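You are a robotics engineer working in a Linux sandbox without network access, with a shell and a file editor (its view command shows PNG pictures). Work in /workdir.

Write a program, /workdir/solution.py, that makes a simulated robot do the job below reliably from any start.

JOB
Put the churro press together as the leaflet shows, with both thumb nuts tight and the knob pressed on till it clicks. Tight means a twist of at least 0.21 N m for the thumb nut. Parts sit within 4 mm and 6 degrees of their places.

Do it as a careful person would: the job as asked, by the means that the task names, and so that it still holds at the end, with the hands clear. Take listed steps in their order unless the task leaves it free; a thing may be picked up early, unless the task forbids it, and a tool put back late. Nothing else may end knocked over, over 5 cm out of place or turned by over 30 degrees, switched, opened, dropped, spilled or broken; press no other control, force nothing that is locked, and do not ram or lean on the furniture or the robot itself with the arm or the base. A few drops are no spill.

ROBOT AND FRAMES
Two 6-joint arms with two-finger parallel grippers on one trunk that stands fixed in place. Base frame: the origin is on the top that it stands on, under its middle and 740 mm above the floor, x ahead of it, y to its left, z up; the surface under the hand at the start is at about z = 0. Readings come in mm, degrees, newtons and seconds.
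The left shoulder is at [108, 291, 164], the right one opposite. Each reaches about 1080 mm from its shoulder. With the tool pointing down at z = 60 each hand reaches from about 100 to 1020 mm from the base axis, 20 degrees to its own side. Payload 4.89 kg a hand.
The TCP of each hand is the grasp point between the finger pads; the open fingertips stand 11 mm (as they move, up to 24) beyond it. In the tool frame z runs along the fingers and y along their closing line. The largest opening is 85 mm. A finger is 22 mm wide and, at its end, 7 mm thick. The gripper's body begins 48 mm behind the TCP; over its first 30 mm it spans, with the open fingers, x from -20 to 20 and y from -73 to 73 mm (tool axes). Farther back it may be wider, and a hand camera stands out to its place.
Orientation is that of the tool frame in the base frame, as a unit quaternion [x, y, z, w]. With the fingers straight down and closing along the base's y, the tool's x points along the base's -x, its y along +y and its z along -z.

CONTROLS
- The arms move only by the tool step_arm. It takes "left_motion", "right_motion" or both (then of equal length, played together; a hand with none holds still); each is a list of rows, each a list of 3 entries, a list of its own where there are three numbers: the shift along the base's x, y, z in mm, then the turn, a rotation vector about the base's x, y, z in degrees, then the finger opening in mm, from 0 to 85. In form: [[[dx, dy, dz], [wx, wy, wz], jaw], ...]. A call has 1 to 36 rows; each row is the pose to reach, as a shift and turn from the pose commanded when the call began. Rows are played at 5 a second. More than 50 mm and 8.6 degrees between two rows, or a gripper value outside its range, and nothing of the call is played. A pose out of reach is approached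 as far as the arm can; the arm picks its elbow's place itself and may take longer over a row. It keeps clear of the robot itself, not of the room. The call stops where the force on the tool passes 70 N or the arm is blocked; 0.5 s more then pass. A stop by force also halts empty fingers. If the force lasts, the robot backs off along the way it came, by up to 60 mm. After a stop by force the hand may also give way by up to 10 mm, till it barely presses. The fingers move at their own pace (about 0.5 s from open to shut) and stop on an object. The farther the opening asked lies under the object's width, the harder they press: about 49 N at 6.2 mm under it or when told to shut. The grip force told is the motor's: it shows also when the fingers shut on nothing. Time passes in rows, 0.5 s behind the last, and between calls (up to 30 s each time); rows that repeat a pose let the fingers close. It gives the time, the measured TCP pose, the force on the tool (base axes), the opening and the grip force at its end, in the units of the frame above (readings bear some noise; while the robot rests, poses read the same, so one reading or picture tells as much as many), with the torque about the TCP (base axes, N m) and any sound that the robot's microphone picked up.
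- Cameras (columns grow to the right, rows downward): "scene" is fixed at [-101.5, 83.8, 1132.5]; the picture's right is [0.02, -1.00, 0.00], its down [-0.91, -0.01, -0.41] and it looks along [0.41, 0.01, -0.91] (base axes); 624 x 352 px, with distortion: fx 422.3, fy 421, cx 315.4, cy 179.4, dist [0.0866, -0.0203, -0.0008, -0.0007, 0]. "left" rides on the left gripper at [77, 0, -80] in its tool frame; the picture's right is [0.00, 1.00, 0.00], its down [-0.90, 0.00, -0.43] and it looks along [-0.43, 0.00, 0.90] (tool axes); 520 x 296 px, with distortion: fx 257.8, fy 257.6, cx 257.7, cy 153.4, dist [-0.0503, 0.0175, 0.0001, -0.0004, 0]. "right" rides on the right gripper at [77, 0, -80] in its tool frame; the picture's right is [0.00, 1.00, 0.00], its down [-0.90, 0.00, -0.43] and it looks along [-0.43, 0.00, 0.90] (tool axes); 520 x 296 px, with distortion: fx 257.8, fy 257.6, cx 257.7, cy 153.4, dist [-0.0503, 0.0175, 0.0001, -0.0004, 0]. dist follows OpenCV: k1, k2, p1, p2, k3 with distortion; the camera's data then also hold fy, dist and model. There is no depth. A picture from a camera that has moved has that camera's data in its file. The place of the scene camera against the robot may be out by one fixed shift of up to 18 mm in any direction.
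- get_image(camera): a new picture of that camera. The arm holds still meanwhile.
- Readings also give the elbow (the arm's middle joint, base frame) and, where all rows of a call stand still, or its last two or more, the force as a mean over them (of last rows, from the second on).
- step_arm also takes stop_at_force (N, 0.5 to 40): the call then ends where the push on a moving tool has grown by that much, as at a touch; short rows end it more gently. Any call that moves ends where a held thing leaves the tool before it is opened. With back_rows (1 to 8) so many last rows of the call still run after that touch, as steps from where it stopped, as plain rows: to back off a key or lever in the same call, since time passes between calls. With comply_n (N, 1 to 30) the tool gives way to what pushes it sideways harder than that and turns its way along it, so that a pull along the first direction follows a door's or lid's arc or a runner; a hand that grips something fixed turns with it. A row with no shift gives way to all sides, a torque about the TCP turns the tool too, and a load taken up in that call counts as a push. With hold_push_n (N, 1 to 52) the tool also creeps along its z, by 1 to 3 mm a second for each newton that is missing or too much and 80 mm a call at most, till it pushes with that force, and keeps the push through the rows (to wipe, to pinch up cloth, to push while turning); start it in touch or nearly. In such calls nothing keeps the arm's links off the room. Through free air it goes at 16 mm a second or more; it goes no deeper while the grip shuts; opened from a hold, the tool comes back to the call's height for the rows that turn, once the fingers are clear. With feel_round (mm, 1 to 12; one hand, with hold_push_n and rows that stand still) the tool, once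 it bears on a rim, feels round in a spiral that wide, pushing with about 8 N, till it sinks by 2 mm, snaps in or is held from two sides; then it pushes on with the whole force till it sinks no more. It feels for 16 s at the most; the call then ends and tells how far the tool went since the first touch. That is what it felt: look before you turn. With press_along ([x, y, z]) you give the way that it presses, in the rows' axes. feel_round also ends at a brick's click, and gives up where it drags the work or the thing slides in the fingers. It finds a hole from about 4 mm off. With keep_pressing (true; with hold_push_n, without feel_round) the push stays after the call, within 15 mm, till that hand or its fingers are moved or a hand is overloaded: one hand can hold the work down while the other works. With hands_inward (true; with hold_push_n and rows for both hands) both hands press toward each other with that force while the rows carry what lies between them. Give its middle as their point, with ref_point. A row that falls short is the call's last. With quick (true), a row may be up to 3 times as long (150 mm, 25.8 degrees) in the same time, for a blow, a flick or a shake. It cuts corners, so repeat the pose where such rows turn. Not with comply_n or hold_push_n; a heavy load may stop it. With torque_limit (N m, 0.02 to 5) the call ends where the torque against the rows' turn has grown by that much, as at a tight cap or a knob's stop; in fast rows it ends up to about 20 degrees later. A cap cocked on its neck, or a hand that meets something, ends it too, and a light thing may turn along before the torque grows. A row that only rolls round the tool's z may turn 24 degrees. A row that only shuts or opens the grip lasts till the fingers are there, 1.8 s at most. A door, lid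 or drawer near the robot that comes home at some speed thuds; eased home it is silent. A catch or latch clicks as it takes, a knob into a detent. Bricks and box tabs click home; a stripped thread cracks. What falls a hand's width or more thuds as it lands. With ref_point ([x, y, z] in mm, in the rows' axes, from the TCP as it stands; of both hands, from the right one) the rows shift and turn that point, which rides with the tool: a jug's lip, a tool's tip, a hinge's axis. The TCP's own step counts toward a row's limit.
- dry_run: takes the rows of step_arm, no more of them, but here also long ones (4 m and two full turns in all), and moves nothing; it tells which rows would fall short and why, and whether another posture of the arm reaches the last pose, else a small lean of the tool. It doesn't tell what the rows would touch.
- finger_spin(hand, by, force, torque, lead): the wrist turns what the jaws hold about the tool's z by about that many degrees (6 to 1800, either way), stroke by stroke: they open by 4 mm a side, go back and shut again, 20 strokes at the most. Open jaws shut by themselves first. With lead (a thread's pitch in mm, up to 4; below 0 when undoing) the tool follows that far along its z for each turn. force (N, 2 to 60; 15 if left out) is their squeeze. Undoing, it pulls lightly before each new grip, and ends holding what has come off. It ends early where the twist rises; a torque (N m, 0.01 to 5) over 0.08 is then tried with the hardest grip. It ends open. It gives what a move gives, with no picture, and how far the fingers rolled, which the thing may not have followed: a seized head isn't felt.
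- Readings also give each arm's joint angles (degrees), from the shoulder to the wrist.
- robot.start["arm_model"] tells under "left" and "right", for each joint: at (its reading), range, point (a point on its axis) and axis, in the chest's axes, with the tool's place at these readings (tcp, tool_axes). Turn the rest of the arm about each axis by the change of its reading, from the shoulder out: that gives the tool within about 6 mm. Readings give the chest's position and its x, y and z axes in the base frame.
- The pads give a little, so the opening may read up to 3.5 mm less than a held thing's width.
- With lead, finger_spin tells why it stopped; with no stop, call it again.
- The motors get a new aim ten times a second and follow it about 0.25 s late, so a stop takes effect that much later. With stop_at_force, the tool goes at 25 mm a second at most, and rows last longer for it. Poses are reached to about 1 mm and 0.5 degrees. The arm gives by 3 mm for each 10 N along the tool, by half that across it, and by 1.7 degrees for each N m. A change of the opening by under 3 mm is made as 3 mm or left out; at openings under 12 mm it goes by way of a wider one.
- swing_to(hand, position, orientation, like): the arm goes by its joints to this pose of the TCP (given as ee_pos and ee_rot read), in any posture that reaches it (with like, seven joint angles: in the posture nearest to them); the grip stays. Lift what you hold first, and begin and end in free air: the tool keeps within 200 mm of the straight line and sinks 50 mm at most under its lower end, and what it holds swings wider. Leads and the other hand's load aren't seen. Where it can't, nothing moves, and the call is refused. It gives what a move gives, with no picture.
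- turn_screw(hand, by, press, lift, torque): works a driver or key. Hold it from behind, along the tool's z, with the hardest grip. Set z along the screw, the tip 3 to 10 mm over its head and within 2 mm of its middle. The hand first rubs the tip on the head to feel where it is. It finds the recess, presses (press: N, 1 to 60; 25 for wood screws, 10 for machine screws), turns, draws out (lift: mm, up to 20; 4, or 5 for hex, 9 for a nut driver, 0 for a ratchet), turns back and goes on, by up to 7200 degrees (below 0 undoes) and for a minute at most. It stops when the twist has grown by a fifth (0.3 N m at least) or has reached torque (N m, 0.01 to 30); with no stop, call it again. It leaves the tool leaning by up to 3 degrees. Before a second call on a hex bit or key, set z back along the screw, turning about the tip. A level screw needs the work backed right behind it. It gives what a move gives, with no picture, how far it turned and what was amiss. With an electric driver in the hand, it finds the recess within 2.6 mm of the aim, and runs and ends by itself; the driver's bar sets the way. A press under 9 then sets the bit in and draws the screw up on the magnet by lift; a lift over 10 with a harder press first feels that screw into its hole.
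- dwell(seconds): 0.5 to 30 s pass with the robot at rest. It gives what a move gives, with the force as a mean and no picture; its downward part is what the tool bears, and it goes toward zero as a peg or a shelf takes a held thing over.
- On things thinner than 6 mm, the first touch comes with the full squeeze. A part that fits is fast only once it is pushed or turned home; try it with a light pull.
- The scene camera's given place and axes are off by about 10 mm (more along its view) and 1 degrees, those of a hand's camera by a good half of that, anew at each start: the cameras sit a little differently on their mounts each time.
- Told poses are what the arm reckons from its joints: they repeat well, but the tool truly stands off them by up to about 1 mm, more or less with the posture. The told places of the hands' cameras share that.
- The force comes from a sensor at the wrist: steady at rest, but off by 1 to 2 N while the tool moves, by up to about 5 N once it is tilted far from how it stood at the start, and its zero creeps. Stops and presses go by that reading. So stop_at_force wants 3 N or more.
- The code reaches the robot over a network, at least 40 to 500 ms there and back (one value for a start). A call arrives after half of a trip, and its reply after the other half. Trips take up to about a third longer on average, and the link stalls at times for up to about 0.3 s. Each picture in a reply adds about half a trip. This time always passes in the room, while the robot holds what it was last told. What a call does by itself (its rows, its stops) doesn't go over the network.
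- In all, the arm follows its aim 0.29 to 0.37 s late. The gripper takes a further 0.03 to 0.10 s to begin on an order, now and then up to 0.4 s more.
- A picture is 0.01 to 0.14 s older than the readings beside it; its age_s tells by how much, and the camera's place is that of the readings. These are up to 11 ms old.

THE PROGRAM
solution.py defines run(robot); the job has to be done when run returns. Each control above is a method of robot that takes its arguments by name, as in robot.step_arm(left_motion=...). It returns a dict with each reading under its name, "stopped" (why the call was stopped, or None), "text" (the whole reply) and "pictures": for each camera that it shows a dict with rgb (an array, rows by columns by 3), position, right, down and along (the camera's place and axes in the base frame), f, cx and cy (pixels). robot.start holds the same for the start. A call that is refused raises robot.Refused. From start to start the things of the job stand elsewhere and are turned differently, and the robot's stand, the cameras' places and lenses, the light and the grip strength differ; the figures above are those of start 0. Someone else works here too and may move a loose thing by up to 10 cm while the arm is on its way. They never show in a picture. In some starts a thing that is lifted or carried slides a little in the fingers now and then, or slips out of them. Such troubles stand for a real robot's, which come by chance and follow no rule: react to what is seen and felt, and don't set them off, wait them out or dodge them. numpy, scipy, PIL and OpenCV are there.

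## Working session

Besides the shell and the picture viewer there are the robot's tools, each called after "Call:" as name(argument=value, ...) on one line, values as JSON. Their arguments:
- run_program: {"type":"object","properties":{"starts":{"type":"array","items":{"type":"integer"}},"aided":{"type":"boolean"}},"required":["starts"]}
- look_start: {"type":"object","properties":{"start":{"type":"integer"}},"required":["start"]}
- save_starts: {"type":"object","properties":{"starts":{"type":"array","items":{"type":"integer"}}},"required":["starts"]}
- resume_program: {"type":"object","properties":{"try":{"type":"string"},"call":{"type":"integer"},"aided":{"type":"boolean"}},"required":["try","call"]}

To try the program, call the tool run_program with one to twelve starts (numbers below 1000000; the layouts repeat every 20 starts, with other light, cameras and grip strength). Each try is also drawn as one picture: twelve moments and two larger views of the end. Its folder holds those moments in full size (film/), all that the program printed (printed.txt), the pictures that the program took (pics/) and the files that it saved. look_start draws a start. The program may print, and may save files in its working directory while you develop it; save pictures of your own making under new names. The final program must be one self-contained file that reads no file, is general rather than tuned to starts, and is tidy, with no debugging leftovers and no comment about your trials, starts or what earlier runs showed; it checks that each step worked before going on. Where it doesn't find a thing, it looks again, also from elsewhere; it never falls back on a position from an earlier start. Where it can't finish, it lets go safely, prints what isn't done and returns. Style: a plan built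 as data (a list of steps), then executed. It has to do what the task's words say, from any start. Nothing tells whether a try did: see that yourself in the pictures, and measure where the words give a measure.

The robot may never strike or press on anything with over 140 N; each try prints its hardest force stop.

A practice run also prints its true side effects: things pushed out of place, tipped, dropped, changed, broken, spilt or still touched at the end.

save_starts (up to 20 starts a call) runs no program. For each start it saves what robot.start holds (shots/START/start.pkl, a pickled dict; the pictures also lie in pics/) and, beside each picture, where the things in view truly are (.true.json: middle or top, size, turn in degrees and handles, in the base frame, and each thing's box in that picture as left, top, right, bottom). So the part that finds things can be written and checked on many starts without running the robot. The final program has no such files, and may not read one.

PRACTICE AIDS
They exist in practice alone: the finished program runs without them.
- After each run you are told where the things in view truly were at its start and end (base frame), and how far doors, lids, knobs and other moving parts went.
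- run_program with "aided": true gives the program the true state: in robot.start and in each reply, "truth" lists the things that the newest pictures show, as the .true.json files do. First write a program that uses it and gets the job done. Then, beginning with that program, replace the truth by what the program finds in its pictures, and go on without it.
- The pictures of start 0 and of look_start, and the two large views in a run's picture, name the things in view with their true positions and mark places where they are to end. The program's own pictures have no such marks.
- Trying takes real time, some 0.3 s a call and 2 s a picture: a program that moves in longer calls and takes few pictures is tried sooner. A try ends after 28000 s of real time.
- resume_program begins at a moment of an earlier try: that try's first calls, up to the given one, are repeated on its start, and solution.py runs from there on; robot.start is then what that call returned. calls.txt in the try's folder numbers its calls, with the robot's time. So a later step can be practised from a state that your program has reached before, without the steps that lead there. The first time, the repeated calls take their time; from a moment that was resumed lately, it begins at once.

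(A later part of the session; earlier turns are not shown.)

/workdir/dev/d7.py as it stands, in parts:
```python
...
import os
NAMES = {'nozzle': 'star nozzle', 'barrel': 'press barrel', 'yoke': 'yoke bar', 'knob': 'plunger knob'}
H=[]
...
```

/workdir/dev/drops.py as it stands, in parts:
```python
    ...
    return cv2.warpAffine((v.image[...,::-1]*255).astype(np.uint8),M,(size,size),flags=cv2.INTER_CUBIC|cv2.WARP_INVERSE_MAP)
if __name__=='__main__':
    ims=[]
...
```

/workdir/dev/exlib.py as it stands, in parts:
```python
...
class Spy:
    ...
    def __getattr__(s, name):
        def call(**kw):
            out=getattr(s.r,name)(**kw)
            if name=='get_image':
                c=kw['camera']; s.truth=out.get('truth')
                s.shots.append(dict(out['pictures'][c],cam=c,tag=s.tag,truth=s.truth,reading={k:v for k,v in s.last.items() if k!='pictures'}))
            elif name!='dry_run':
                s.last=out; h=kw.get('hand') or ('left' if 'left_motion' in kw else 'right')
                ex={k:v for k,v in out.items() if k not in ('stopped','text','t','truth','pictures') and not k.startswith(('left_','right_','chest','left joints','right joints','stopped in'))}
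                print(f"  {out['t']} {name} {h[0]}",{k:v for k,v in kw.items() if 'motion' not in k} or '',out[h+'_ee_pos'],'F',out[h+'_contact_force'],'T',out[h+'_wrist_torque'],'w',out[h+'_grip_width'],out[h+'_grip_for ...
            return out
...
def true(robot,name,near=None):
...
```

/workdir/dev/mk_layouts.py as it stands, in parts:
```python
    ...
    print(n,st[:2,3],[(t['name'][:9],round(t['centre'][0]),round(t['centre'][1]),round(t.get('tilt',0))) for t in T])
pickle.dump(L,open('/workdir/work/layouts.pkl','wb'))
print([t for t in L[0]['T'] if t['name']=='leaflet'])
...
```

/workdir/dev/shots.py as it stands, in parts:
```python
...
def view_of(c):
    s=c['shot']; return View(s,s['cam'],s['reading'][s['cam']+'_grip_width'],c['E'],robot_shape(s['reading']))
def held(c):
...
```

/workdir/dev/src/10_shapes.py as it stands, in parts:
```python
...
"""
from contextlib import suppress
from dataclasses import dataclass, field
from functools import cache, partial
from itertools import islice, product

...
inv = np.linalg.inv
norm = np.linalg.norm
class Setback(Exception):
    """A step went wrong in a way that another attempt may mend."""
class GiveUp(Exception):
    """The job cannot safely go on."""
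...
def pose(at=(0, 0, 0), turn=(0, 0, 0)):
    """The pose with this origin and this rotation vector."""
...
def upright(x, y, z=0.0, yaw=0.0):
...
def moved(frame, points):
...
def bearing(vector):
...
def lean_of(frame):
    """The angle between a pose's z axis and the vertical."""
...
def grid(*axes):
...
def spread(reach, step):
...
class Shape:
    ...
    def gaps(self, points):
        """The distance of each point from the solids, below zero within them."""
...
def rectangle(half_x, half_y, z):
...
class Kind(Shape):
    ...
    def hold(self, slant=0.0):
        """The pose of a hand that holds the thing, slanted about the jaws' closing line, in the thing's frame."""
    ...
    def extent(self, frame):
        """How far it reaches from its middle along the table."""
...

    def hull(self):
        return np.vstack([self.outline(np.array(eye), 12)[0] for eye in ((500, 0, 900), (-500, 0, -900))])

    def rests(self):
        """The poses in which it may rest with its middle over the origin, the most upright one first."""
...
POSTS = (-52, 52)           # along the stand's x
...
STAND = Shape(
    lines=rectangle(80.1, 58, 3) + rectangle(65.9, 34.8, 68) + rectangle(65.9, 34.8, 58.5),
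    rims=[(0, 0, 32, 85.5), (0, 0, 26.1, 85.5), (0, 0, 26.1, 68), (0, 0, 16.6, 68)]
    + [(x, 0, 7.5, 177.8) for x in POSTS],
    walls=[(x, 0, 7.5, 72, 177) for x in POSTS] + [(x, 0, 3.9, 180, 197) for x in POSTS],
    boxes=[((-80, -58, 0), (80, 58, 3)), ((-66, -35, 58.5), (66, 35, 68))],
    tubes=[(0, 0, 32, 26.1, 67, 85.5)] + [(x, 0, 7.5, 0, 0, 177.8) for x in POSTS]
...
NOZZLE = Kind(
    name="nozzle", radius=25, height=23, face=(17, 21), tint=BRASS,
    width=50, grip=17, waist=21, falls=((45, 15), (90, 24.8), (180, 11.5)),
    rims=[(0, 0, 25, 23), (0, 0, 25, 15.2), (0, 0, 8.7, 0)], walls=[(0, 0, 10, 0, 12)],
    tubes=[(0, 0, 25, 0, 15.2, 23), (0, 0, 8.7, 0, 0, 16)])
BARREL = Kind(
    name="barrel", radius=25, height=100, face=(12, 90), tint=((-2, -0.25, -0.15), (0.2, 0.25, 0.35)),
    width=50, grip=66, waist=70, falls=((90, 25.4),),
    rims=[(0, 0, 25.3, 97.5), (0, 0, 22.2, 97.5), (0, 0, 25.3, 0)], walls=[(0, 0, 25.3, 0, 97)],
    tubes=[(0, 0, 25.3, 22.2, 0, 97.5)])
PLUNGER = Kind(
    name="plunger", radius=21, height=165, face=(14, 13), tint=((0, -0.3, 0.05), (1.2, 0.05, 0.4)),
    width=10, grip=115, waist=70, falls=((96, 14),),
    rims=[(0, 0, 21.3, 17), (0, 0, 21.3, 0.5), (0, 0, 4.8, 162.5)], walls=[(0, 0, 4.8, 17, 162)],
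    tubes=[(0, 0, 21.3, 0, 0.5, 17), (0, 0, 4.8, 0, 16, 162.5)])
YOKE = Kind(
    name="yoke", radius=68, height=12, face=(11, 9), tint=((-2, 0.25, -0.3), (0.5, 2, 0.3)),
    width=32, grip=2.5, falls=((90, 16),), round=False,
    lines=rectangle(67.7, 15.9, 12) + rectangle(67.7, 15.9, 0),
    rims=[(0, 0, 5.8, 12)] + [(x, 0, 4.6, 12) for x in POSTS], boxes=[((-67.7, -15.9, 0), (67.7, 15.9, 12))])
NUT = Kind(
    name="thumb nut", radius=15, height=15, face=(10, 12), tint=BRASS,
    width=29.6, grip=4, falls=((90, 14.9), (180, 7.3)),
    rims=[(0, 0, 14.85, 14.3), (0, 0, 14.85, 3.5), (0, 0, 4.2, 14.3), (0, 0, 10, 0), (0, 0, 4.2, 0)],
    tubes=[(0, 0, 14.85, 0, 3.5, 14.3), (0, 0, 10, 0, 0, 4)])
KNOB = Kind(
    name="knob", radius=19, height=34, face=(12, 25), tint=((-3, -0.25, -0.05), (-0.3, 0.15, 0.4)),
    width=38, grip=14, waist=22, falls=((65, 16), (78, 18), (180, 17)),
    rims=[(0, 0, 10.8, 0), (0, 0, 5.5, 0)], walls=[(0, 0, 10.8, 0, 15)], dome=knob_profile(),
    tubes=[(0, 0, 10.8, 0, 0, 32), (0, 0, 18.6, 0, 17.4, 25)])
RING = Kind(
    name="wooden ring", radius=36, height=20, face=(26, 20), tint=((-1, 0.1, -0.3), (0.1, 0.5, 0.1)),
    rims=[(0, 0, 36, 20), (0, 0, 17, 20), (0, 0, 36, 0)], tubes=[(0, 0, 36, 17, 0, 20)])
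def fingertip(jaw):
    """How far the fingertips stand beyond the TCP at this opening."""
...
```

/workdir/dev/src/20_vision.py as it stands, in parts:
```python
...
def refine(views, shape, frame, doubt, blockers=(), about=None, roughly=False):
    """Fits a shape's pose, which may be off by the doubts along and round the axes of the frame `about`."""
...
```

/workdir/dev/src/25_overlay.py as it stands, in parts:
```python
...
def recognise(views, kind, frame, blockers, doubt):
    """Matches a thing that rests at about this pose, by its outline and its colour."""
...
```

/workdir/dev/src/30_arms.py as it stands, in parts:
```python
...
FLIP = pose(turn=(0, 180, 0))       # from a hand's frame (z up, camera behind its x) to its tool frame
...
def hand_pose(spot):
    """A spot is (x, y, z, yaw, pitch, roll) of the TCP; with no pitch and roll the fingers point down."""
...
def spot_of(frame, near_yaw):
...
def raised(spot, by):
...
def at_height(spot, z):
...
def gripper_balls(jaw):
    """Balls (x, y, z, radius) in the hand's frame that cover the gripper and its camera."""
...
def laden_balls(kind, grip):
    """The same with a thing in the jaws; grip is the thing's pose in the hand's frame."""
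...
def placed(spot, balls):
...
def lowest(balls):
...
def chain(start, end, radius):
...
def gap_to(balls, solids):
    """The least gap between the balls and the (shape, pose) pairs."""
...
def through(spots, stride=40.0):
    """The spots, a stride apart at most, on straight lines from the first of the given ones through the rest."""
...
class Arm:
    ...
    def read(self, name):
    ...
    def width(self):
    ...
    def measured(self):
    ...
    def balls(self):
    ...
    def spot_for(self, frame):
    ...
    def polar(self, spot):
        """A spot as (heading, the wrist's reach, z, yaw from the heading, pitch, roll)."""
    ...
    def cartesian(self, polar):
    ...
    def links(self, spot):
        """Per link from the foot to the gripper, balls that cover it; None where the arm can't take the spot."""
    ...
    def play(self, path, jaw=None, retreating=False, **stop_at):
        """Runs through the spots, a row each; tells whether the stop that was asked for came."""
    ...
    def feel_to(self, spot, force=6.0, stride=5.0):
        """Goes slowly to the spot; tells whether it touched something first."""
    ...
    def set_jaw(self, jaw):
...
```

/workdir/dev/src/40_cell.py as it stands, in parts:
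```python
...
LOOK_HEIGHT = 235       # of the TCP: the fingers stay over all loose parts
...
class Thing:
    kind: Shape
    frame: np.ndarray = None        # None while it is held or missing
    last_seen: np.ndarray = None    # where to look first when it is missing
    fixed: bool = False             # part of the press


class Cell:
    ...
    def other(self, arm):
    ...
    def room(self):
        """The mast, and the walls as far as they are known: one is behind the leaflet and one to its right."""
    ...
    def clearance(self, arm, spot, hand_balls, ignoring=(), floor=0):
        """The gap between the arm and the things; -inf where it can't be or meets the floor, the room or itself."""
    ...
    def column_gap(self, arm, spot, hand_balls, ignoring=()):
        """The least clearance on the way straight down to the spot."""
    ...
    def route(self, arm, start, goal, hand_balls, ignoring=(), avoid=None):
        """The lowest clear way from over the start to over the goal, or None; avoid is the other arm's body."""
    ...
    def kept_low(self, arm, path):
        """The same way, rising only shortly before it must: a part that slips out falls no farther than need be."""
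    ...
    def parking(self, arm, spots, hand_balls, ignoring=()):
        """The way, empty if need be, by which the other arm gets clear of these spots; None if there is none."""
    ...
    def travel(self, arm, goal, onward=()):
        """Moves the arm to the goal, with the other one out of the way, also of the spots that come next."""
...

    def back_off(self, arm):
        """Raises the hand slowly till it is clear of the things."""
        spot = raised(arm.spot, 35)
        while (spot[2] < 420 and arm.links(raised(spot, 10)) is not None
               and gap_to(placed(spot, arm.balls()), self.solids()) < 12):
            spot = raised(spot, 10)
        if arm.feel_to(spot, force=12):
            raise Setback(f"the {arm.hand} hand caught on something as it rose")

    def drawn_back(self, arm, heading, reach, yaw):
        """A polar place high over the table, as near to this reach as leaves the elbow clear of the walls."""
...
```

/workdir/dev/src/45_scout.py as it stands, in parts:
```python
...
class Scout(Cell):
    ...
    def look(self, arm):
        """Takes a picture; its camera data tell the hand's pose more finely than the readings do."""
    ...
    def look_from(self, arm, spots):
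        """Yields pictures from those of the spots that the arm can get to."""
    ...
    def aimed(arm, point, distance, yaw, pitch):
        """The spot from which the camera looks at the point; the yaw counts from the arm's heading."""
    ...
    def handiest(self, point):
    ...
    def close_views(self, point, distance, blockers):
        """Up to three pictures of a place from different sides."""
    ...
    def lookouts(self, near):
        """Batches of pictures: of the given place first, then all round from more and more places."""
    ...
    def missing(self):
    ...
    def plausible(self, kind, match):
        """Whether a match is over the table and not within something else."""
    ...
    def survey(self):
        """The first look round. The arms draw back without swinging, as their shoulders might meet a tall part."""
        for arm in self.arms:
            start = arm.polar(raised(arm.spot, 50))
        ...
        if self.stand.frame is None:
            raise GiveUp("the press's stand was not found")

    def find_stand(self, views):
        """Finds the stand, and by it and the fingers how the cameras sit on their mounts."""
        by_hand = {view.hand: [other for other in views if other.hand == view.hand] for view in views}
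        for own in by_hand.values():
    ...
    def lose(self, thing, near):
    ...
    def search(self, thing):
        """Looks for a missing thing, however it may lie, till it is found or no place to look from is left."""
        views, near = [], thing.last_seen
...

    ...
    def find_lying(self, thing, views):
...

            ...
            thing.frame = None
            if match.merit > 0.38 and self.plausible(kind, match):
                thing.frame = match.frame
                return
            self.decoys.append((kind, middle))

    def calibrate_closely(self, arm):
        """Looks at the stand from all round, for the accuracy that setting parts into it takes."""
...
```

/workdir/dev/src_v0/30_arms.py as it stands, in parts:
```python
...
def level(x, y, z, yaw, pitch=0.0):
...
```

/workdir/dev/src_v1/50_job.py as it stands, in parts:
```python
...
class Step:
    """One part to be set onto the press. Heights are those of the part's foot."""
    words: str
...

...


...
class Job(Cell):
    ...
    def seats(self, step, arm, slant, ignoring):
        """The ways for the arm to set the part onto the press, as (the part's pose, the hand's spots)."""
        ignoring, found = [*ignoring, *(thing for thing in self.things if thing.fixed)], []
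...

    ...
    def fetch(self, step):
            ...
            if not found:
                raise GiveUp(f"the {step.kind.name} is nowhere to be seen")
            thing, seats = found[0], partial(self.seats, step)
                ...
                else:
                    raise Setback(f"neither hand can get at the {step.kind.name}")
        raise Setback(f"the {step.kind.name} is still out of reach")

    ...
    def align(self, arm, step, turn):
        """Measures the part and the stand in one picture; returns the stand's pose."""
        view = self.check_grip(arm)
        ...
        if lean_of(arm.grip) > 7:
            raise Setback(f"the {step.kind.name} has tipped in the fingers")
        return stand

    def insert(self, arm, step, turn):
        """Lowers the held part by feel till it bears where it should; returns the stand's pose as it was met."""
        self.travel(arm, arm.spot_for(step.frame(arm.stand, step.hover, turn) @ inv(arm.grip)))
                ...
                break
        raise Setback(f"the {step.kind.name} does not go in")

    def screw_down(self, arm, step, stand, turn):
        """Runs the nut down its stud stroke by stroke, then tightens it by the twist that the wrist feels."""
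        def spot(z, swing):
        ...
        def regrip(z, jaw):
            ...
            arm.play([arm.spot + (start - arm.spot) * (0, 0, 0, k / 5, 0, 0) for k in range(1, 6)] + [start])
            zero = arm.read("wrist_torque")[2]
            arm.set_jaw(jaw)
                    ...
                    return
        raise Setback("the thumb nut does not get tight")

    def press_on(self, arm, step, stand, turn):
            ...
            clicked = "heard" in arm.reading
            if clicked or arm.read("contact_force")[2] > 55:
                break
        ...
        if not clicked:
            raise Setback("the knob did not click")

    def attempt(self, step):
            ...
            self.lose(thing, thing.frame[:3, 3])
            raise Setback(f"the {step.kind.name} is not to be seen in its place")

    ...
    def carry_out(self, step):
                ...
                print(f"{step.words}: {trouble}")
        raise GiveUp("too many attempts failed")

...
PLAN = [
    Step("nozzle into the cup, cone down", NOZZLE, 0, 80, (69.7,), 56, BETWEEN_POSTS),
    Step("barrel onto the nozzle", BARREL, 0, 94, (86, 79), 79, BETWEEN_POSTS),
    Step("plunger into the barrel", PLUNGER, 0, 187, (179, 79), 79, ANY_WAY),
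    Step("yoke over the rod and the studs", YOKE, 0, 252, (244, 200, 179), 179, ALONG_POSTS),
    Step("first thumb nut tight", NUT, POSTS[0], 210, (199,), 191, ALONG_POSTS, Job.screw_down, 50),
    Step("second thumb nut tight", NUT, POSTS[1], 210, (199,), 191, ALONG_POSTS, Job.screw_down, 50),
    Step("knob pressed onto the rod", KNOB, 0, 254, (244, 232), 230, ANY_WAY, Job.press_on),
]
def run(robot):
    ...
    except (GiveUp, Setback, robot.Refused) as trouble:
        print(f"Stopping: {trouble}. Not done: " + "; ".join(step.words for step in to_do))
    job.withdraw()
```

```bash
cd /workdir/dev; cat > src/50_hands.py <<'EOF'


# ---------------------------------------------------------------- taking things and putting them down

LIFT = 45       # a part is carried at least so high, which is over all the low ones
SLANTS = (0, *range(-175, 180, 10))


@dataclass
class Errand:
    """How to take a thing and where to bring it."""
    arm: Arm
    turn: float             # of the hand round the thing
    slant: float
    jaw: float              # the opening on the way down
    goal: np.ndarray = None     # the thing's pose at the end
    parking: list = ()          # the other arm's way out

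    def grasp(self, thing):
        return self.arm.spot_for(thing.frame @ upright(0, 0, 0, self.turn) @ thing.kind.hold(self.slant))


def wide_jaw(kind):
    return min(85, kind.width + 24)


def firm_jaw(kind):
    return max(0, kind.width - 9) if kind.width > 20 else 0


def workable(spot):
    """Whether a hand at this spot points down steeply enough, with its jaws level."""
    return -66 < spot[4] < 52 and abs(spot[5]) < 6


@cache
def leaving(kind, slant):
    """The most upright rest in which a hand with this slant and no yaw can leave a thing, or None."""
    for rest, turn in product(kind.rests(), (0, 180)):
        frame = upright(0, 0, 0, turn) @ rest @ upright(0, 0, 0, turn)
        spot = spot_of(frame @ kind.hold(slant), 0)
        if workable(spot) and lowest(placed(spot, gripper_balls(wide_jaw(kind)))) > 0:
            return frame
    return None


class Porter(Scout):
    """Plans errands, picks things up and puts them down."""

    def __init__(self, robot):
        super().__init__(robot)
        self.failed = []        # (arm, spot) that the arm set out for in vain

    def failures(self, arm, spot):
        return sum(other is arm and abs(place - spot).max() < 22 for other, place in self.failed)

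    def free_places(self, thing, arm, slant, ignoring):
        """The ways for the arm to leave the thing on a free place of the table, as (its pose, the hand's spots)."""
        kind, rest = thing.kind, leaving(thing.kind, slant)
        if rest is None:
            return
        here = (arm.spot if arm.load else thing.frame[:3, 3])[:2]
        points = moved(self.stand.frame, grid(spread(360, 40), spread(240, 40), [8]))
        solids = [*self.solids([thing]), *self.room()]
        free = np.min([shape.gaps(moved(inv(frame), points)) for shape, frame in solids], axis=0) - kind.extent(rest)
        from_arms = cdist(points[:, :2], [each.base[:2] for each in self.arms])
        good = ((free > 15) & (from_arms.min(1) > 290) & (from_arms.max(1) < 780) & (points[:, 0] > 120)
                & (norm(points - self.stand.frame[:3, 3], axis=1) > 165))
        cost = norm(points[:, :2] - here, axis=1) - 4 * np.minimum(free, 80) - 10 * np.minimum(free, 40)
        for point in points[good][np.argsort(cost[good])]:
            for yaw in (0, 60, -60, 120, -120):
                goal = upright(*point[:2], 0, arm.heading(pose(point)) + yaw) @ rest
                spot = arm.spot_for(goal @ kind.hold(slant))
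                if (not self.failures(arm, spot)
                        and self.column_gap(arm, spot, gripper_balls(wide_jaw(kind)), [thing, *ignoring]) > 12):
                    yield goal, [raised(spot, 30), spot]
                    break

    def look_spot(self, thing, errand, ignoring=()):
        """From where the hand checks on a thing before it goes down to it."""
        grasp = errand.grasp(thing)
        for z in np.arange(max(LOOK_HEIGHT, thing.top() + 70), grasp[2], -10):
            if self.clearance(errand.arm, at_height(grasp, z), gripper_balls(errand.jaw), [thing, *ignoring]) > 3:
                return at_height(grasp, z)
        return grasp

    def grasps(self, thing, slants, ignoring):
        """Errands, as yet without a goal, for all the ways to take a thing; the most promising come first."""
        kind, options = thing.kind, []
        for arm, slant, turn in product(self.arms, slants, range(0, 360, 15 if kind.round else 180)):
            errand, rest = Errand(arm, turn, slant, wide_jaw(kind)), leaving(kind, slant)
            grasp = errand.grasp(thing)
            if rest is not None and workable(grasp) and self.failures(arm, grasp) < 2:
                gap = self.column_gap(arm, grasp, gripper_balls(errand.jaw), [thing, *ignoring])
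                if gap > 1.5:
                    _, reach, _, yaw, pitch, roll = arm.polar(grasp)
                    awkward = max(abs(pitch), lean_of(rest @ kind.hold(slant))) + 3 * abs(roll)
                    options.append((lean_of(rest) + awkward + abs(yaw) / 30 + abs(reach - 420) / 40 - min(gap, 25)
                                    + 6 * (arm.stand is None) + 30 * self.failures(arm, grasp), errand))
        return [errand for _, errand in sorted(options, key=lambda option: option[0])]

    def plan(self, thing, slants, destinations, ignoring=()):
        """The best errand that takes the thing to one of the destinations, or None."""
        tries, unheeded = Counter(), [thing, *ignoring]
        for errand in self.grasps(thing, slants, ignoring):
            arm, grasp, opened = errand.arm, errand.grasp(thing), gripper_balls(errand.jaw)
            family, laden = (arm, round(errand.slant / 30)), laden_balls(thing.kind, inv(thing.kind.hold(errand.slant)))
            tries[family] += 1
            if tries[family] > 8:
                continue
            approach = self.route(arm, arm.spot, self.look_spot(thing, errand, ignoring), opened, ignoring)
            for errand.goal, spots in islice(destinations(arm, errand.slant, unheeded), 4) if approach else ():
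                carry = self.route(arm, raised(grasp, LIFT), spots[0], laden, unheeded)
                if carry:
                    way = approach + through([approach[-1], grasp, *carry, *spots])
                    errand.parking = self.parking(arm, way, opened, ignoring)
                    if errand.parking is not None:
                        return errand
                    tries[family] += 2
        return None

    def plan_aside(self, thing, ignoring=()):
        return self.plan(thing, SLANTS, partial(self.free_places, thing), ignoring)

    def sight(self, arm, thing, doubt):
        """Looks whether the thing is still at its place, and refines that; a slanted hand may not see it."""
        match = recognise([self.look(arm)], thing.kind, thing.frame, self.solids([thing]), doubt)
        if match.count > 20 and match.merit < 0.38:
            self.decoys.append((thing.kind, thing.kind.middle(thing.frame)))
            self.lose(thing, thing.kind.middle(thing.frame))
            raise Setback(f"the {thing.kind.name} is not where it was")
        if match.count > 20:
            thing.frame = match.frame

    def grasp(self, thing, errand):
        """Goes down to a thing, looking on the way, and shuts the fingers on it."""
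        arm, kind, grasp = errand.arm, thing.kind, errand.grasp(thing)
        self.failed.append((arm, grasp))
        self.other(arm).play(errand.parking)
        arm.set_jaw(errand.jaw)
        self.travel(arm, self.look_spot(thing, errand), [grasp])
        self.sight(arm, thing, 9)
        for rise in (min(thing.top() + 10 - lowest(placed(grasp, arm.balls())), arm.spot[2] - grasp[2]), 0):
            spot = raised(errand.grasp(thing), rise)
            arm.play(through([arm.spot, at_height(spot, arm.spot[2])]))
            if arm.feel_to(spot):
                arm.play([raised(arm.spot, 1)])
            if arm.spot[2] > spot[2] + 4:
                self.lose(thing, kind.middle(thing.frame))
                raise Setback(f"the hand touched something on its way down to the {kind.name}")
            self.sight(arm, thing, 4.5)
        arm.play(through([arm.spot, at_height(errand.grasp(thing), arm.spot[2])]))
        arm.set_jaw(firm_jaw(kind))
        frame = thing.frame @ upright(0, 0, 0, errand.turn)
        self.lose(thing, kind.middle(frame))
        if abs(arm.width() - kind.width) > 3:
            raise Setback(f"the fingers missed the {kind.name}")
        self.failed.pop()
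        arm.load, arm.grip = thing, inv(kind.hold(errand.slant))
        arm.grip = pose((frame - hand_pose(arm.spot) @ arm.grip)[:3, 3] @ hand_pose(arm.spot)[:3, :3]) @ arm.grip

    def lift(self, arm):
        kind = arm.load.kind
        if arm.feel_to(raised(arm.spot, LIFT), force=15):
            self.put_straight_down(arm)
            raise Setback(f"the {kind.name} is stuck")
        self.check_grip(arm)

    def check_grip(self, arm):
        """Measures how the part sits in the fingers: as before, slid down, or in any other way."""
        view, kind = self.look(arm), arm.load.kind
        hand, slide = view.tool @ FLIP, (kind.height - kind.grip) / 2
        frame, pads = hand @ arm.grip, hand @ pose((0, 0, 10 - fingertip(kind.width)))
        sway = (0.7, 1.4, 0) if kind.height > 50 else (0, 0, 0)
        ways = ((0, frame, (1.4, 0.5, 1.4, *sway), pads),
                (0.015, pose((0, 0, -slide)) @ frame, (1.4, 0.5, slide + 3, *sway), upright(*pads[:3, 3], arm.spot[3])),
                (0.05, frame, (9, 0.5, 24, 0.7, 21, 0 if kind.round else 0.7), pads))
        fits = [(margin, refine([view], kind, start, doubt, self.solids(), about)) for margin, start, doubt, about in ways]
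        _, match = max(fits, key=lambda fit: fit[1].merit * min(1, 2 * fit[1].count / max(1, fits[0][1].count)) - fit[0])
        if match.merit < 0.3:
            raise Setback(f"the {kind.name} sits badly in the fingers")
        arm.grip = inv(hand) @ match.frame
        return view

    def let_go(self, arm):
        """Leaves the held thing where it is; unless that is upright on the table, it has to be looked for."""
        thing, frame = arm.load, arm.measured() @ arm.grip
        thing.frame, arm.load = frame, None
        try:
            arm.set_jaw(thing.kind.width + 12)
            self.back_off(arm)
        finally:
            if lean_of(frame) < 5 and abs(frame[2, 3]) < 5:
                thing.frame = upright(*frame[:2, 3], 0, bearing(frame[:, 0]))
            else:
                self.lose(thing, thing.kind.middle(frame))

    def put_down(self, arm, goal):
        """Sets the held thing gently onto the table."""
        spot = arm.spot_for(goal @ inv(arm.grip))
        self.failed.append((arm, spot))
        self.travel(arm, raised(spot, 30))
        with suppress(Setback):
            self.check_grip(arm)
        spot = arm.spot_for(goal @ inv(arm.grip))
        path = through([arm.spot, raised(spot, 30), raised(spot, 8)], 5)
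        if not arm.play(path + through([path[-1], raised(spot, -15)], 1.5), stop_at_force=5):
            raise Setback("the table was not felt")
        self.failed.pop()
        self.let_go(arm)

    def put_straight_down(self, arm):
        arm.feel_to(raised(arm.spot, -10 - lowest(placed(arm.spot, arm.balls()))), stride=3)
        self.let_go(arm)

    def put_aside(self, thing, errand):
        self.grasp(thing, errand)
        self.lift(errand.arm)
        self.put_down(errand.arm, errand.goal)

    def topple(self, thing):
        """Pushes the yoke over when it has come to stand on its edge."""
        middle = thing.kind.middle(thing.frame)
        for arm, turn, side in product(self.handiest(middle), (0, 180), (1, -1)):
            frame = upright(*middle[:2], fingertip(0) + 23, bearing(thing.frame[:, 0]) + turn)
            start, end, beyond = (arm.spot_for(frame @ pose((0, side * y, 0))) for y in (-22, 6, 30))
            gap = min(self.column_gap(arm, spot, gripper_balls(0), [thing]) for spot in (start, end, beyond))
            if gap > 4 and not self.failures(arm, start):
                self.failed.append((arm, start))
                arm.set_jaw(0)
                self.travel(arm, start)
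                self.lose(thing, middle)
                arm.feel_to(end, force=10)
                return
        raise Setback(f"neither hand can get at the {thing.kind.name}")

    def free_hands(self):
        """Puts down what is still held, and raises the hands."""
        for arm in self.arms:
            if arm.load and abs(arm.width() - arm.load.kind.width) > 4:
                self.lose(arm.load, arm.load.kind.middle(arm.measured() @ arm.grip))
                arm.load = None
            if arm.load:
                self.back_off(arm)
                slant = round(np.degrees(np.arctan2(-arm.grip[2, 0], arm.grip[2, 2])))
                for goal, spots in islice(self.free_places(arm.load, arm, slant, ()), 8):
                    if self.route(arm, arm.spot, spots[0], arm.balls()):
                        self.put_down(arm, goal)
                        break
                else:
                    self.put_straight_down(arm)
            if arm.spot[2] < LOOK_HEIGHT - 10 or gap_to(placed(arm.spot, arm.balls()), self.solids()) < 12:
                arm.set_jaw(min(85, arm.width() + 12))
                self.back_off(arm, LOOK_HEIGHT)
EOF
rm src/50_job.py; cat > src/60_job.py <<'EOF'


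# ---------------------------------------------------------------- the job

TIGHT = 0.34        # N m: well over what is asked, as the wrist's reading is noisy
ASKED = 0.21


@dataclass
class Step:
    """One part to be set onto the press. Heights are those of the part's foot."""
    words: str
    kind: Kind
    along: float            # its place on the line of the posts
    hover: float            # for the last look
    catches: tuple          # where it may catch on its way down; on the last it is meant to bear
    seat: float             # where it ends
    turns: tuple            # the yaws from the line of the posts at which the hand fits in
    fasten: callable = None
    swing: float = 0        # how far the hand turns either way to fasten it
    shows: float = 0.45     # the least merit by which it is known in its place

    def frame(self, stand, z, turn=0.0):
        return stand @ upright(self.along, 0, z, turn)


class Job(Porter):
    """Sets the parts onto the press and fastens them."""

    def seats(self, step, arm, slant, ignoring):
        """The ways for the arm to set the part onto the press, as (the part's pose, the hand's spots)."""
        ignoring, found = [*ignoring, *(thing for thing in self.things if thing.fixed)], []
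        for turn in step.turns:
            goal = step.frame(self.stand.frame, step.catches[-1], turn)
            spot = arm.spot_for(goal @ step.kind.hold(slant))
            spots = [spot + (0, 0, 0, swing, 0, 0) for swing in spread(step.swing, 25)]
            gap = min(self.column_gap(arm, spot, gripper_balls(step.kind.width + 12), ignoring) for spot in spots)
            if gap > 4:
                cost = abs(arm.polar(spot)[3]) / 20 - min(gap, 30) + 10 * self.failures(arm, spot)
                found.append((cost, goal, [raised(spot, step.hover - step.catches[-1]), *spots]))
        return [way[1:] for way in sorted(found, key=lambda way: way[0])]

    def turn_of(self, goal):
        return bearing(goal[:, 0]) - bearing(self.stand.frame[:, 0])

    def choose_errand(self, step, thing):
        """How to bring the part to its place, or how to take it again when it sits loose there; None if no hand can."""
        if thing.frame[2, 3] < 50:
            return self.plan(thing, (0,), partial(self.seats, step)) if lean_of(thing.frame) < 5 else None
        for arm in self.handiest(thing.frame[:3, 3]):
            for goal, _ in self.seats(step, arm, 0, [thing]):
                return Errand(arm, self.turn_of(goal), 0, step.kind.width + 12, goal)
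        return None

    def rearrange(self, step, thing):
        """Stands the part upright where it can be taken, or clears away another that is in the way."""
        if not thing.kind.round and lean_of(thing.frame) > 45:
            return self.topple(thing)
        others = [other for other in self.parts if other is not thing and other.frame is not None and not other.fixed]
        tall = (other for other in others if other.top() > 60 and lean_of(thing.frame) < 5
                and self.plan(thing, (0,), partial(self.seats, step), [other]))
        near = (other for other in others if self.plan_aside(thing, [other]))
        for each in chain(tall, [thing], near):
            errand = self.plan_aside(each)
            if errand:
                return self.put_aside(each, errand)
        self.failed.clear()
        self.lose(thing, thing.kind.middle(thing.frame))
        raise Setback(f"neither hand can get at the {step.kind.name}")

    def align(self, arm, step):
        """Measures the part and the stand in one picture; returns the stand's pose."""
        view = self.check_grip(arm)
        blockers = [*self.solids([self.stand]), (step.kind, view.tool @ FLIP @ arm.grip)]
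        seen = refine([view], STAND, arm.stand, (1, 1, 0.3, 0, 0, 0.5), blockers).frame
        return upright(*(seen + arm.stand)[:3, 3] / 2, bearing((seen + arm.stand)[:, 0]))

    def insert(self, arm, step, turn):
        """Lowers the held part by feel till it bears where it should; returns the stand's pose as it was met."""
        def hover(stand):
            if lean_of(arm.grip) > 7:
                raise Setback(f"the {step.kind.name} has tipped in the fingers")
            return arm.spot_for(step.frame(stand, step.hover, turn) @ inv(arm.grip))

        heights = [step.hover]
        while heights[-1] > step.seat - 4:
            near = min(abs(heights[-1] - 2 - z) for z in (*step.catches, step.seat)) < 7
            heights.append(heights[-1] - (1 if near else 5))
        self.failed.append((arm, arm.spot_for(step.frame(arm.stand, step.catches[-1], turn) @ step.kind.hold())))
        self.travel(arm, hover(arm.stand))
        for nudge in ((0, 0), (0, 0), (0.8, 0), (-0.8, 0), (0, 0.8), (0, -0.8)):
            stand = self.align(arm, step) @ upright(*nudge)
            top = hover(stand)
            arm.play(through([arm.spot, top]))
            touched = arm.play([raised(top, z - step.hover) for z in heights[1:]], stop_at_force=5)
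            if touched and (inv(stand) @ arm.measured() @ arm.grip)[2, 3] < step.catches[-1] + 3.5:
                self.failed.pop()
                return stand
            if arm.feel_to(top, force=15):
                break
        raise Setback(f"the {step.kind.name} does not go in")

    def screw_down(self, arm, step, stand, turn):
        """Runs the nut down its stud stroke by stroke, then tightens it by the twist that the wrist feels."""
        def spot(swing):
            return arm.spot_for(step.frame(stand, z, turn + swing) @ inv(arm.grip))

        def regrip(jaw):
            arm.set_jaw(NUT.width + 9)
            arm.grip = inv(NUT.hold())
            start = spot(step.swing)
            arm.play([arm.spot + (start - arm.spot) * (0, 0, 0, k / 5, 0, 0) for k in range(1, 6)] + [start])
            zero = arm.read("wrist_torque")[2]
            arm.set_jaw(jaw)
            if abs(arm.width() - NUT.width) > 3:
                raise Setback("the thumb nut is not on its stud")
            return zero

        def tighten():
            zero, twists = regrip(firm_jaw(NUT)), []
            for swing in np.arange(step.swing - 3, -step.swing, -3):
                arm.play([spot(swing)])
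                twists.append(arm.read("wrist_torque")[2] - zero)
                if np.sum(twists[-3:]) > 3 * TIGHT:
                    return True
            return np.mean(twists[-12:]) > 1.15 * ASKED         # weak fingers slip round the nut before that

        z = (inv(stand) @ arm.measured() @ arm.grip)[2, 3] - 1
        arm.play([spot(swing) for swing in np.linspace(0, step.swing, 8)])
        for _ in range(40):
            resists = arm.play([spot(swing) for swing in np.linspace(step.swing, -step.swing, 15)], torque_limit=0.1)
            z = max(step.seat, z - 0.35)
            if resists and z < step.seat + 3 and tighten():
                return
            regrip(NUT.width - 4.5)
        raise Setback("the thumb nut does not get tight")

    def press_on(self, arm, step, stand, turn):
        """Pushes the knob down with the shut fingertips, harder and harder, till it clicks."""
        def clicked():
            return any(sound in heard for each in self.arms for heard in each.sounds for sound in ("snap", "click"))

        top = arm.spot_for(step.frame(stand, step.catches[-1] + KNOB.height + fingertip(0) + 10, turn))
        arm.set_jaw(KNOB.width + 12)
        arm.play(through([arm.spot, at_height(arm.spot, top[2]), top], 10))
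        arm.set_jaw(0)
        zero = arm.read("contact_force")[2]
        if arm.feel_to(raised(top, -20), stride=1.5):
            for _ in range(16):
                if clicked() or arm.read("contact_force")[2] - zero > 55:
                    break
                arm.play([raised(arm.spot, -1.5)])
        arm.play(through([arm.spot, top], 10))
        if not clicked():
            raise Setback("the knob did not click")

    def install(self, step, thing, errand):
        arm, turn, stand = errand.arm, self.turn_of(errand.goal), errand.arm.stand
        bears = step.fasten and step.seat - 3 < thing.frame[2, 3] < step.catches[-1] + 3
        self.grasp(thing, errand)
        if not bears:
            self.lift(arm)
            stand = self.insert(arm, step, turn)
        thing.frame, arm.load = step.frame(self.stand.frame, step.seat), None
        if step.fasten:
            step.fasten(self, arm, step, stand, turn)
            thing.fastened = True
        arm.set_jaw(step.kind.width + 12)
        self.back_off(arm)
        self.inspect(step, thing, [self.look(arm)], arm.stand, 1.4)

    def inspect(self, step, thing, views, stand, doubt):
        """Tells from the pictures whether the part is on the press, and whether it is home there."""
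        matches = [recognise(views, step.kind, step.frame(stand, z), self.solids([thing]), doubt)
                   for z in (*np.arange(step.seat, step.catches[-1], 2.5), *step.catches)]
        match = max(matches, key=lambda match: match.merit)
        if match.merit < step.shows or match.count < 15:
            self.lose(thing, thing.kind.middle(step.frame(stand, step.seat)))
            raise Setback(f"the {step.kind.name} is not to be seen in its place")
        thing.frame = match.frame
        thing.fixed = match.frame[2, 3] < step.seat + 3.5 and (thing.fastened or not step.fasten)

    def take_stock(self, step, thing):
        """Finds what has gone missing; the step's own part may have ended on the press."""
        seat = step.frame(self.stand.frame, step.seat)
        place = thing.last_seen if thing.frame is None else thing.frame[:3, 3]
        if place is not None and place[2] > step.seat - 5 and norm((place - seat[:3, 3])[:2]) < 60:
            thing.frame = step.frame(self.stand.frame, step.catches[0])
            point = moved(seat, (0, 0, step.kind.height))
            views = self.close_views(point, 205 + step.kind.height / 2, self.solids([thing]))
            with suppress(Setback):
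                self.inspect(step, thing, views, self.stand.frame, 2.9)
        for each in self.missing():
            if each is thing or each.last_seen is not None:
                self.search(each)
        if thing.frame is None:
            raise GiveUp(f"the {step.kind.name} is nowhere to be seen")

    def advance(self, step, thing):
        """Does the next thing that the step calls for."""
        self.free_hands()
        self.take_stock(step, thing)
        if thing.fixed:
            return
        errand = self.choose_errand(step, thing)
        if errand is None:
            self.rearrange(step, thing)
        elif errand.arm.stand is None:
            self.calibrate_closely(errand.arm)
        else:
            self.install(step, thing, errand)

    def carry_out(self, step):
        thing = next(part for part in self.parts if part.kind is step.kind and not part.fixed)
        for _ in range(24):
            try:
                self.advance(step, thing)
            except (Setback, self.robot.Refused) as trouble:
                print(f"Setback: {trouble}")
            if thing.fixed:
                return
        raise GiveUp("too many attempts failed")

    def withdraw(self):
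        """Lets go of whatever is held, and takes the hands up and back."""
        for _ in range(3):
            with suppress(Setback, self.robot.Refused):
                self.free_hands()
        for arm in self.arms:
            with suppress(Setback, self.robot.Refused):
                if arm.load:
                    self.put_straight_down(arm)
                heading, _, _, yaw, _, _ = arm.polar(arm.spot)
                self.travel(arm, arm.cartesian(self.drawn_back(arm, heading, 260, yaw)))


BETWEEN_POSTS, ALONG_POSTS, ANY_WAY = (35, 145, 215, 325), (0, 180), tuple(range(0, 360, 45))
PLAN = [
    Step("nozzle into the cup, cone down", NOZZLE, 0, 80, (69.7,), 56, BETWEEN_POSTS),
    Step("barrel onto the nozzle", BARREL, 0, 94, (86, 79), 79, BETWEEN_POSTS),
    Step("plunger into the barrel", PLUNGER, 0, 187, (179, 79), 79, ANY_WAY, shows=0.25),
    Step("yoke over the rod and the studs", YOKE, 0, 252, (244, 200, 179), 179, ALONG_POSTS),
    Step("first thumb nut tight", NUT, POSTS[0], 210, (199,), 191, ALONG_POSTS, Job.screw_down, 50),
    Step("second thumb nut tight", NUT, POSTS[1], 210, (199,), 191, ALONG_POSTS, Job.screw_down, 50),
    Step("knob pressed onto the rod", KNOB, 0, 254, (244, 232), 230, ANY_WAY, Job.press_on),
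]


def run(robot):
    job, to_do = Job(robot), list(PLAN)
    try:
        job.survey()
        while to_do:
            job.carry_out(to_do[0])
            print("Done:", to_do.pop(0).words)
    except (GiveUp, Setback, robot.Refused) as trouble:
        print(f"Stopping: {trouble}. Not done: " + "; ".join(step.words for step in to_do))
    job.withdraw()
EOF
python - <<'EOF'
import re
def sub(f,a,b,n=1):
    s=open(f).read(); assert s.count(a)>=1,(f,a); open(f,'w').write(s.replace(a,b) if n==0 else s.replace(a,b,n))
sub('src/10_shapes.py','from contextlib import suppress','from collections import Counter\nfrom contextlib import suppress')
sub('src/10_shapes.py','from itertools import islice, product','from itertools import chain, islice, product')
s=open('src/30_arms.py').read(); s=re.sub(r'\bchain\(','beads(',s); open('src/30_arms.py','w').write(s)
sub('src/40_cell.py','''    fixed: bool = False             # part of the press
''','''    fastened: bool = False          # screwed tight or clicked on
    fixed: bool = False             # seen to be home on the press

    def top(self):
        return moved(self.frame, self.kind.hull())[:, 2].max()
''')
sub('src/40_cell.py','''    def back_off(self, arm):
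        """Raises the hand slowly till it is clear of the things."""
        spot = raised(arm.spot, 35)
        while (spot[2] < 420 and arm.links(raised(spot, 10)) is not None
               and gap_to(placed(spot, arm.balls()), self.solids()) < 12):
            spot = raised(spot, 10)
''','''    def back_off(self, arm, least=0):
        """Raises the hand slowly till it is clear of the things, and at least so high if it can."""
        spot = raised(arm.spot, 35)
        while spot[2] < 420 and arm.links(raised(spot, 10)) is not None and (
                gap_to(placed(spot, arm.balls()), self.solids()) < 12
                or spot[2] < least and self.clearance(arm, raised(spot, 10), arm.balls()) > 3):
            spot = raised(spot, 10)
''')
sub('src/45_scout.py','''            raise GiveUp("the press's stand was not found")
''','''            raise GiveUp("the press's stand was not found")
        for part in self.parts:
            if part.frame is None:
                self.search(part)
''')
sub('src/45_scout.py','''            if match.merit > 0.38 and self.plausible(kind, match):
                thing.frame = match.frame
                return
''','''            if match.merit > 0.38 and self.plausible(kind, match):
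                on_plate = (abs(moved(inv(self.stand.frame), middle)[:2]) < PLATE[:2]).all()
                thing.frame = pose((0, 0, PLATE[2] * on_plate)) @ match.frame
                return
''')
sub('src/10_shapes.py','''BRASS =''','''PLATE = (80, 58, 3)         # a top corner of its base plate
BRASS =''')
sub('src/10_shapes.py','rectangle(80.1, 58, 3)','rectangle(*PLATE)')
sub('src/10_shapes.py','((-80, -58, 0), (80, 58, 3))','((-80, -58, 0), PLATE)')
sub('src/10_shapes.py','''    def hull(self):''','''    @cache
    def hull(self):''')
EOF
grep -n "beads" src/30_arms.py | head -3; cat load.py
```

```text
55:def beads(start, end, radius):
138:        return beads(self.base, moved(upright(*self.base, heading), (0, -150 * self.side, 0)), 62)
156:        return [beads(self.base * (1, 1, 0), self.base, 66), self.shoulder(heading),
import glob, pickle, sys, time, numpy as np
np.set_printoptions(precision=2,suppress=True,linewidth=200)
exec(compile(''.join(open(f).read() for f in sorted(glob.glob('/workdir/dev/src/[0-9]*.py'))),'/workdir/dev/all.py','exec'))
open('/workdir/dev/all.py','w').write(''.join(open(f).read() for f in sorted(glob.glob('/workdir/dev/src/[0-9]*.py'))))
from mont import mont
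def overlay(view, items, zoom=3, pad=12, full=False):
    pts=[]
    for shape,frame,*bl in items:
        p,t=view.outline(shape,frame,*bl); pts.append(view.pixels(moved(inv(view.camera())@frame,p)))
    uv=np.vstack(pts) if pts else np.zeros((0,2))
    if full or not len(uv): lo=np.zeros(2,int); hi=view.size
    else: lo=np.maximum(uv.min(0)-pad,0).astype(int); hi=(uv.max(0)+pad).astype(int)
    im=cv2.resize((view.image[lo[1]:hi[1],lo[0]:hi[0],::-1]*255).astype(np.uint8),None,fx=zoom,fy=zoom,interpolation=cv2.INTER_CUBIC)
    for u in (uv-lo+.5)*zoom-.5: cv2.circle(im,tuple(np.round(u).astype(int)),1 if zoom>1.5 else 0,(0,255,0),-1)
    return im
```

```bash
cd /workdir/dev; python - <<'EOF'
def sub(f,a,b,n=1):
    s=open(f).read(); assert s.count(a)>=1,(f,a); open(f,'w').write(s.replace(a,b,n))
sub('src/50_hands.py','''        arm.load, arm.grip = thing, inv(kind.hold(errand.slant))
        arm.grip = pose((frame - hand_pose(arm.spot) @ arm.grip)[:3, 3] @ hand_pose(arm.spot)[:3, :3]) @ arm.grip
''','''        arm.load, arm.grip = thing, inv(hand_pose(arm.spot)) @ frame
''')
sub('src/50_hands.py','''        path = through([arm.spot, raised(spot, 30), raised(spot, 8)], 5)
        if not arm.play(path + through([path[-1], raised(spot, -15)], 1.5), stop_at_force=5):
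''','''        arm.play(through([arm.spot, at_height(spot, max(arm.spot[2], spot[2] + 10))]))
        path = through([arm.spot, raised(spot, 8)], 5) + through([raised(spot, 8), raised(spot, -15)], 1.5)
        if not arm.play(path, stop_at_force=5):
''')
EOF
cat > mock.py <<'EOF'
from load import *
import load, traceback, dataclasses
SH={'star nozzle':NOZZLE,'press barrel':BARREL,'plunger':PLUNGER,'yoke bar':YOKE,'thumb nut':NUT,'plunger knob':KNOB,'wooden ring':RING}
L=pickle.load(open('/workdir/work/layouts.pkl','rb'))
class Robot:
    class Refused(Exception): pass
    def __init__(s,start):
        s.start=dict(start); s.state=dict(start); s.calls=0; s.rows=0; s.width={}; s.touch=None
    def step_arm(s,**kw):
        h='left' if 'left_motion' in kw else 'right'; rows=kw[h+'_motion']; s.calls+=1; s.rows+=len(rows)
        assert 1<=len(rows)<=36
        p=np.zeros(3); r=Rotation.identity()
        for d,w,j in rows:
            q=Rotation.from_rotvec(w,degrees=True); a=(q*r.inv()).as_rotvec(degrees=True)
            roll=norm(np.subtract(d,p))<1 and norm(a[:2])<0.5
            assert norm(np.subtract(d,p))<=50 and (norm(a)<=8.6 or roll and norm(a)<24),(d,p,a)
            p=np.array(d); r=q
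        st=dict(s.state); st[h+'_ee_pos']=np.add(st[h+'_ee_pos'],p); st[h+'_ee_rot']=(r*Rotation.from_quat(st[h+'_ee_rot'])).as_quat()
        st[h+'_grip_width']=max(rows[-1][2],s.width.get(h,0)); st['text']=''; st['stopped']=None
        s.state=st; return st
class Mock(Job):
    def __init__(s,n,seed=0,p=0):
        s.lay=L[n]; super().__init__(Robot(s.lay['start'])); s.log=[]; s.pics=0; s.p=p; s.rng=np.random.default_rng(n+100*seed); s.true={}; s.dropped=set(); s.busy=False
    def look(s,arm): s.pics+=1
    def find_stand(s,views): s.stand.frame=s.lay['stand']
    def find_standing(s,views):
        s.log.append(f'views{len(views)}')
        lf=[t for t in s.lay['T'] if t['name']=='leaflet']
        s.leaflet.frame=upright(*lf[0]['centre'][:2],0,lf[0]['yaw']) if lf else upright(-176,74,0,90)
        for t in s.lay['T']:
            if t['name'] in SH:
                th=next(x for x in s.things if x.kind is SH[t['name']] and x.frame is None); th.frame=upright(*t['centre'][:2],0,t['yaw'])
    def calibrate_closely(s,arm):
        point=moved(s.stand.frame,(0,0,90)); d=310 if s.parts[2].fixed else 265
        v=list(s.look_from(arm,[s.aimed(arm,point,d,*l) for l in ((-100, 0), (-20, -20), (30, 10), (110, -10), (0, 0))])); s.log.append(f'cal{arm.hand[0]}{len(v)}'); arm.stand=s.stand.frame
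    def search(s,thing):
        n=len(list(next(s.lookouts(thing.last_seen)))); solids=s.solids(); thing.frame=s.true[thing]
        s.log.append(f'seek{n}+{len(s.close_views(thing.kind.middle(thing.frame),205+thing.kind.height/2,solids))}')
    def sight(s,arm,thing,doubt): s.robot.width[arm.hand]=thing.kind.width; s.pics+=1
    def check_grip(s,arm): s.pics+=1
    def grasp(s,thing,e):
        s.log.append(f'{thing.kind.name[-4:]}:{e.arm.hand[0]}'+(f'/{e.slant}' if e.slant else '')+('P' if e.parking else '')); super().grasp(thing,e)
    def let_go(s,arm):
        s.true[arm.load]=arm.measured()@arm.grip; s.robot.width[arm.hand]=0; super().let_go(arm)
    def topple(s,thing):
        f=thing.frame; super().topple(thing); s.true[thing]=upright(*f[:2,3],0,bearing(f[:,0])); s.log.append('topple')
    def put_down(s,arm,goal):
        s.log.append(f'->{goal[:2,3].round()}l{lean_of(goal):.0f}')
        s.travel(arm, raised(arm.spot_for(goal @ inv(arm.grip)), 30)); arm.feel_to(arm.spot_for(goal @ inv(arm.grip))); s.let_go(arm)
    def insert(s,arm,step,turn):
        thing=arm.load; kind=thing.kind; goal=arm.spot_for(step.frame(arm.stand, step.hover, turn) @ inv(arm.grip))
        if thing not in s.dropped and s.rng.random()<s.p:
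            s.dropped.add(thing); path=s.route(arm,arm.spot,goal,arm.balls()); path=s.kept_low(arm,path); k=s.rng.integers(len(path)); arm.play(through([arm.spot,*path[:k+1]],30))
            for _ in range(200):
                rests=kind.rests(); f=upright(*(arm.spot[:2]+s.rng.normal(0,35,2)),0,s.rng.uniform(0,360))@rests[s.rng.integers(1,len(rests))]
                pts=np.vstack([moved(f,kind.hull()),moved(f,[(0,0,z) for z in np.linspace(0,kind.height,8)])]); b=np.c_[pts,np.zeros(len(pts))]
                if gap_to(b+(0,0,3.5,0),s.solids()+s.room())>0 and min(norm(pts[:,:2]-a.base[:2],axis=1).min() for a in s.arms)>66: break
            else: raise RuntimeError('no place')
            if (abs(moved(inv(s.stand.frame),kind.middle(f))[:2])<PLATE[:2]).all(): f=pose((0,0,3))@f
            s.true[thing]=f; s.robot.width[arm.hand]=0; s.log.append(f'DROP{moved(inv(s.stand.frame),kind.middle(f))[:2].round()}l{lean_of(f):.0f}'); arm.set_jaw(arm.jaw)
        s.travel(arm, goal)
        arm.feel_to(arm.spot_for(step.frame(arm.stand, step.catches[-1], turn) @ inv(arm.grip))); s.robot.width[arm.hand]=0; return arm.stand
    def inspect(s,step,thing,views,stand,doubt):
        if doubt>2: s.log.append(f'press{len(views)}'); s.lose(thing,thing.frame[:3,3]); raise Setback('not there')
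        thing.fixed=True
    def rearrange(s,step,thing):
        s.true[thing]=thing.frame
        try: super().rearrange(step,thing)
        except Setback as e:
            if 'neither' in str(e): raise GiveUp(str(e))
            raise
def go(n,seed=0,p=0):
    t=time.time(); m=Mock(n,seed,p)
    try:
        m.survey()
        for st in PLAN: m.carry_out(dataclasses.replace(st,fasten=None))
        m.withdraw(); res='ok'
    except (GiveUp,Setback,RuntimeError) as e: res=f'FAIL {e}'
    print(n,seed,res,f'{time.time()-t:.0f}s c{m.robot.calls} r{m.robot.rows} p{m.pics}',' '.join(m.log),flush=True); return m
if __name__=='__main__':
    for n in sys.argv[3:]: go(int(n),int(sys.argv[1]),float(sys.argv[2]))
EOF
cat > mockall.sh <<'EOF'
cd /workdir/dev; export OMP_NUM_THREADS=1; (timeout ${3:-550} python mock.py $1 $2 0 2 4 6 8 10 12 14 16 18 > /tmp/a.txt 2>&1 &  timeout ${3:-550} python mock.py $1 $2 1 3 5 7 9 11 13 15 17 19 > /tmp/b.txt 2>&1; wait); cat /tmp/a.txt /tmp/b.txt | grep -v "slipped out" | uniq -c | cut -c6-${4:-230}
EOF
bash mockall.sh 0 0
```

```text
 1 0 0 ok 11s c138 r1233 p55 views10 call5 zzle:l rrel:lP nger:l yoke:lP  nut:lP calr5  nut:r knob:r
 1 2 0 ok 10s c135 r1204 p55 views10 call5 zzle:l rrel:lP nger:l calr5 yoke:r  nut:r  nut:r knob:r
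 1 4 0 ok 14s c135 r1211 p55 views10 call5 zzle:l rrel:l nger:l yoke:lP calr5  nut:r  nut:r knob:r
 1 6 0 ok 21s c149 r1244 p54 views10 nger:l/-15 ->[345. 300.]l0 calr5 zzle:rP rrel:r nger:r yoke:r  nut:r  nut:r knob:r
 1 8 0 ok 13s c131 r1102 p54 views10 call5 zzle:l rrel:l nger:l yoke:lP  nut:l  nut:l calr4 knob:r
 1 10 0 ok 12s c135 r1237 p55 views10 call5 zzle:lP rrel:l nger:l calr5 yoke:r  nut:lP  nut:rP knob:r
 1 12 0 ok 10s c134 r1168 p55 views10 call5 zzle:l rrel:l nger:l yoke:l  nut:l calr5  nut:r knob:r
 1 14 0 ok 10s c126 r1097 p50 views10 call5 zzle:l rrel:l nger:l yoke:l  nut:lP  nut:l knob:lP
 1 16 0 ok 10s c131 r1196 p55 views10 calr5 zzle:rP rrel:r nger:r call5 yoke:l  nut:rP  nut:lP knob:l
 1 18 0 ok 10s c136 r1197 p55 views10 call5 zzle:l rrel:l nger:l yoke:lP calr5  nut:r  nut:lP knob:rP
 1 1 0 ok 57s c153 r1377 p59 views10 calr5 zzle:r nger:l/-25P ->[122. 112.]l0 call5 rrel:l nger:rP yoke:r  nut:lP  nut:rP knob:lP
 1 3 0 ok 13s c154 r1363 p59 views10 calr5 zzle:r rrel:r nger:rP yoke:r/-5 ->[ 161. -110.]l0 yoke:r call5  nut:l  nut:rP knob:lP
 1 5 0 ok 35s c162 r1334 p58 views10 nger:rP ->[399. 261.]l0 call5 zzle:l rrel:l nger:l yoke:lP  nut:l  nut:l/-15 ->[439. -59.]l0  nut:l knob:l
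 1 7 0 ok 8s c128 r1060 p50 views10 calr5 zzle:rP rrel:r nger:rP yoke:r  nut:r  nut:r knob:r
 1 9 0 ok 9s c135 r1122 p55 views10 call5 zzle:l rrel:l nger:l yoke:l  nut:lP calr5  nut:r knob:r
 1 11 0 ok 7s c128 r1062 p50 views10 call5 zzle:l rrel:l nger:l yoke:l  nut:lP  nut:l knob:l
 1 13 0 ok 10s c146 r1188 p54 views10 call5 zzle:l rrel:l nger:r/15P ->[339. 300.]l0 nger:lP yoke:l  nut:lP  nut:l knob:l
 1 15 0 ok 11s c135 r1187 p55 views10 calr5 zzle:r rrel:rP nger:r yoke:r  nut:r  nut:r call5 knob:lP
 1 17 0 ok 10s c135 r1151 p55 views10 call5 zzle:l rrel:l nger:l yoke:lP  nut:l calr5  nut:r knob:r
 1 19 0 ok 10s c134 r1163 p55 views10 call5 zzle:l rrel:l nger:l calr5 yoke:r  nut:r  nut:r knob:lP
```

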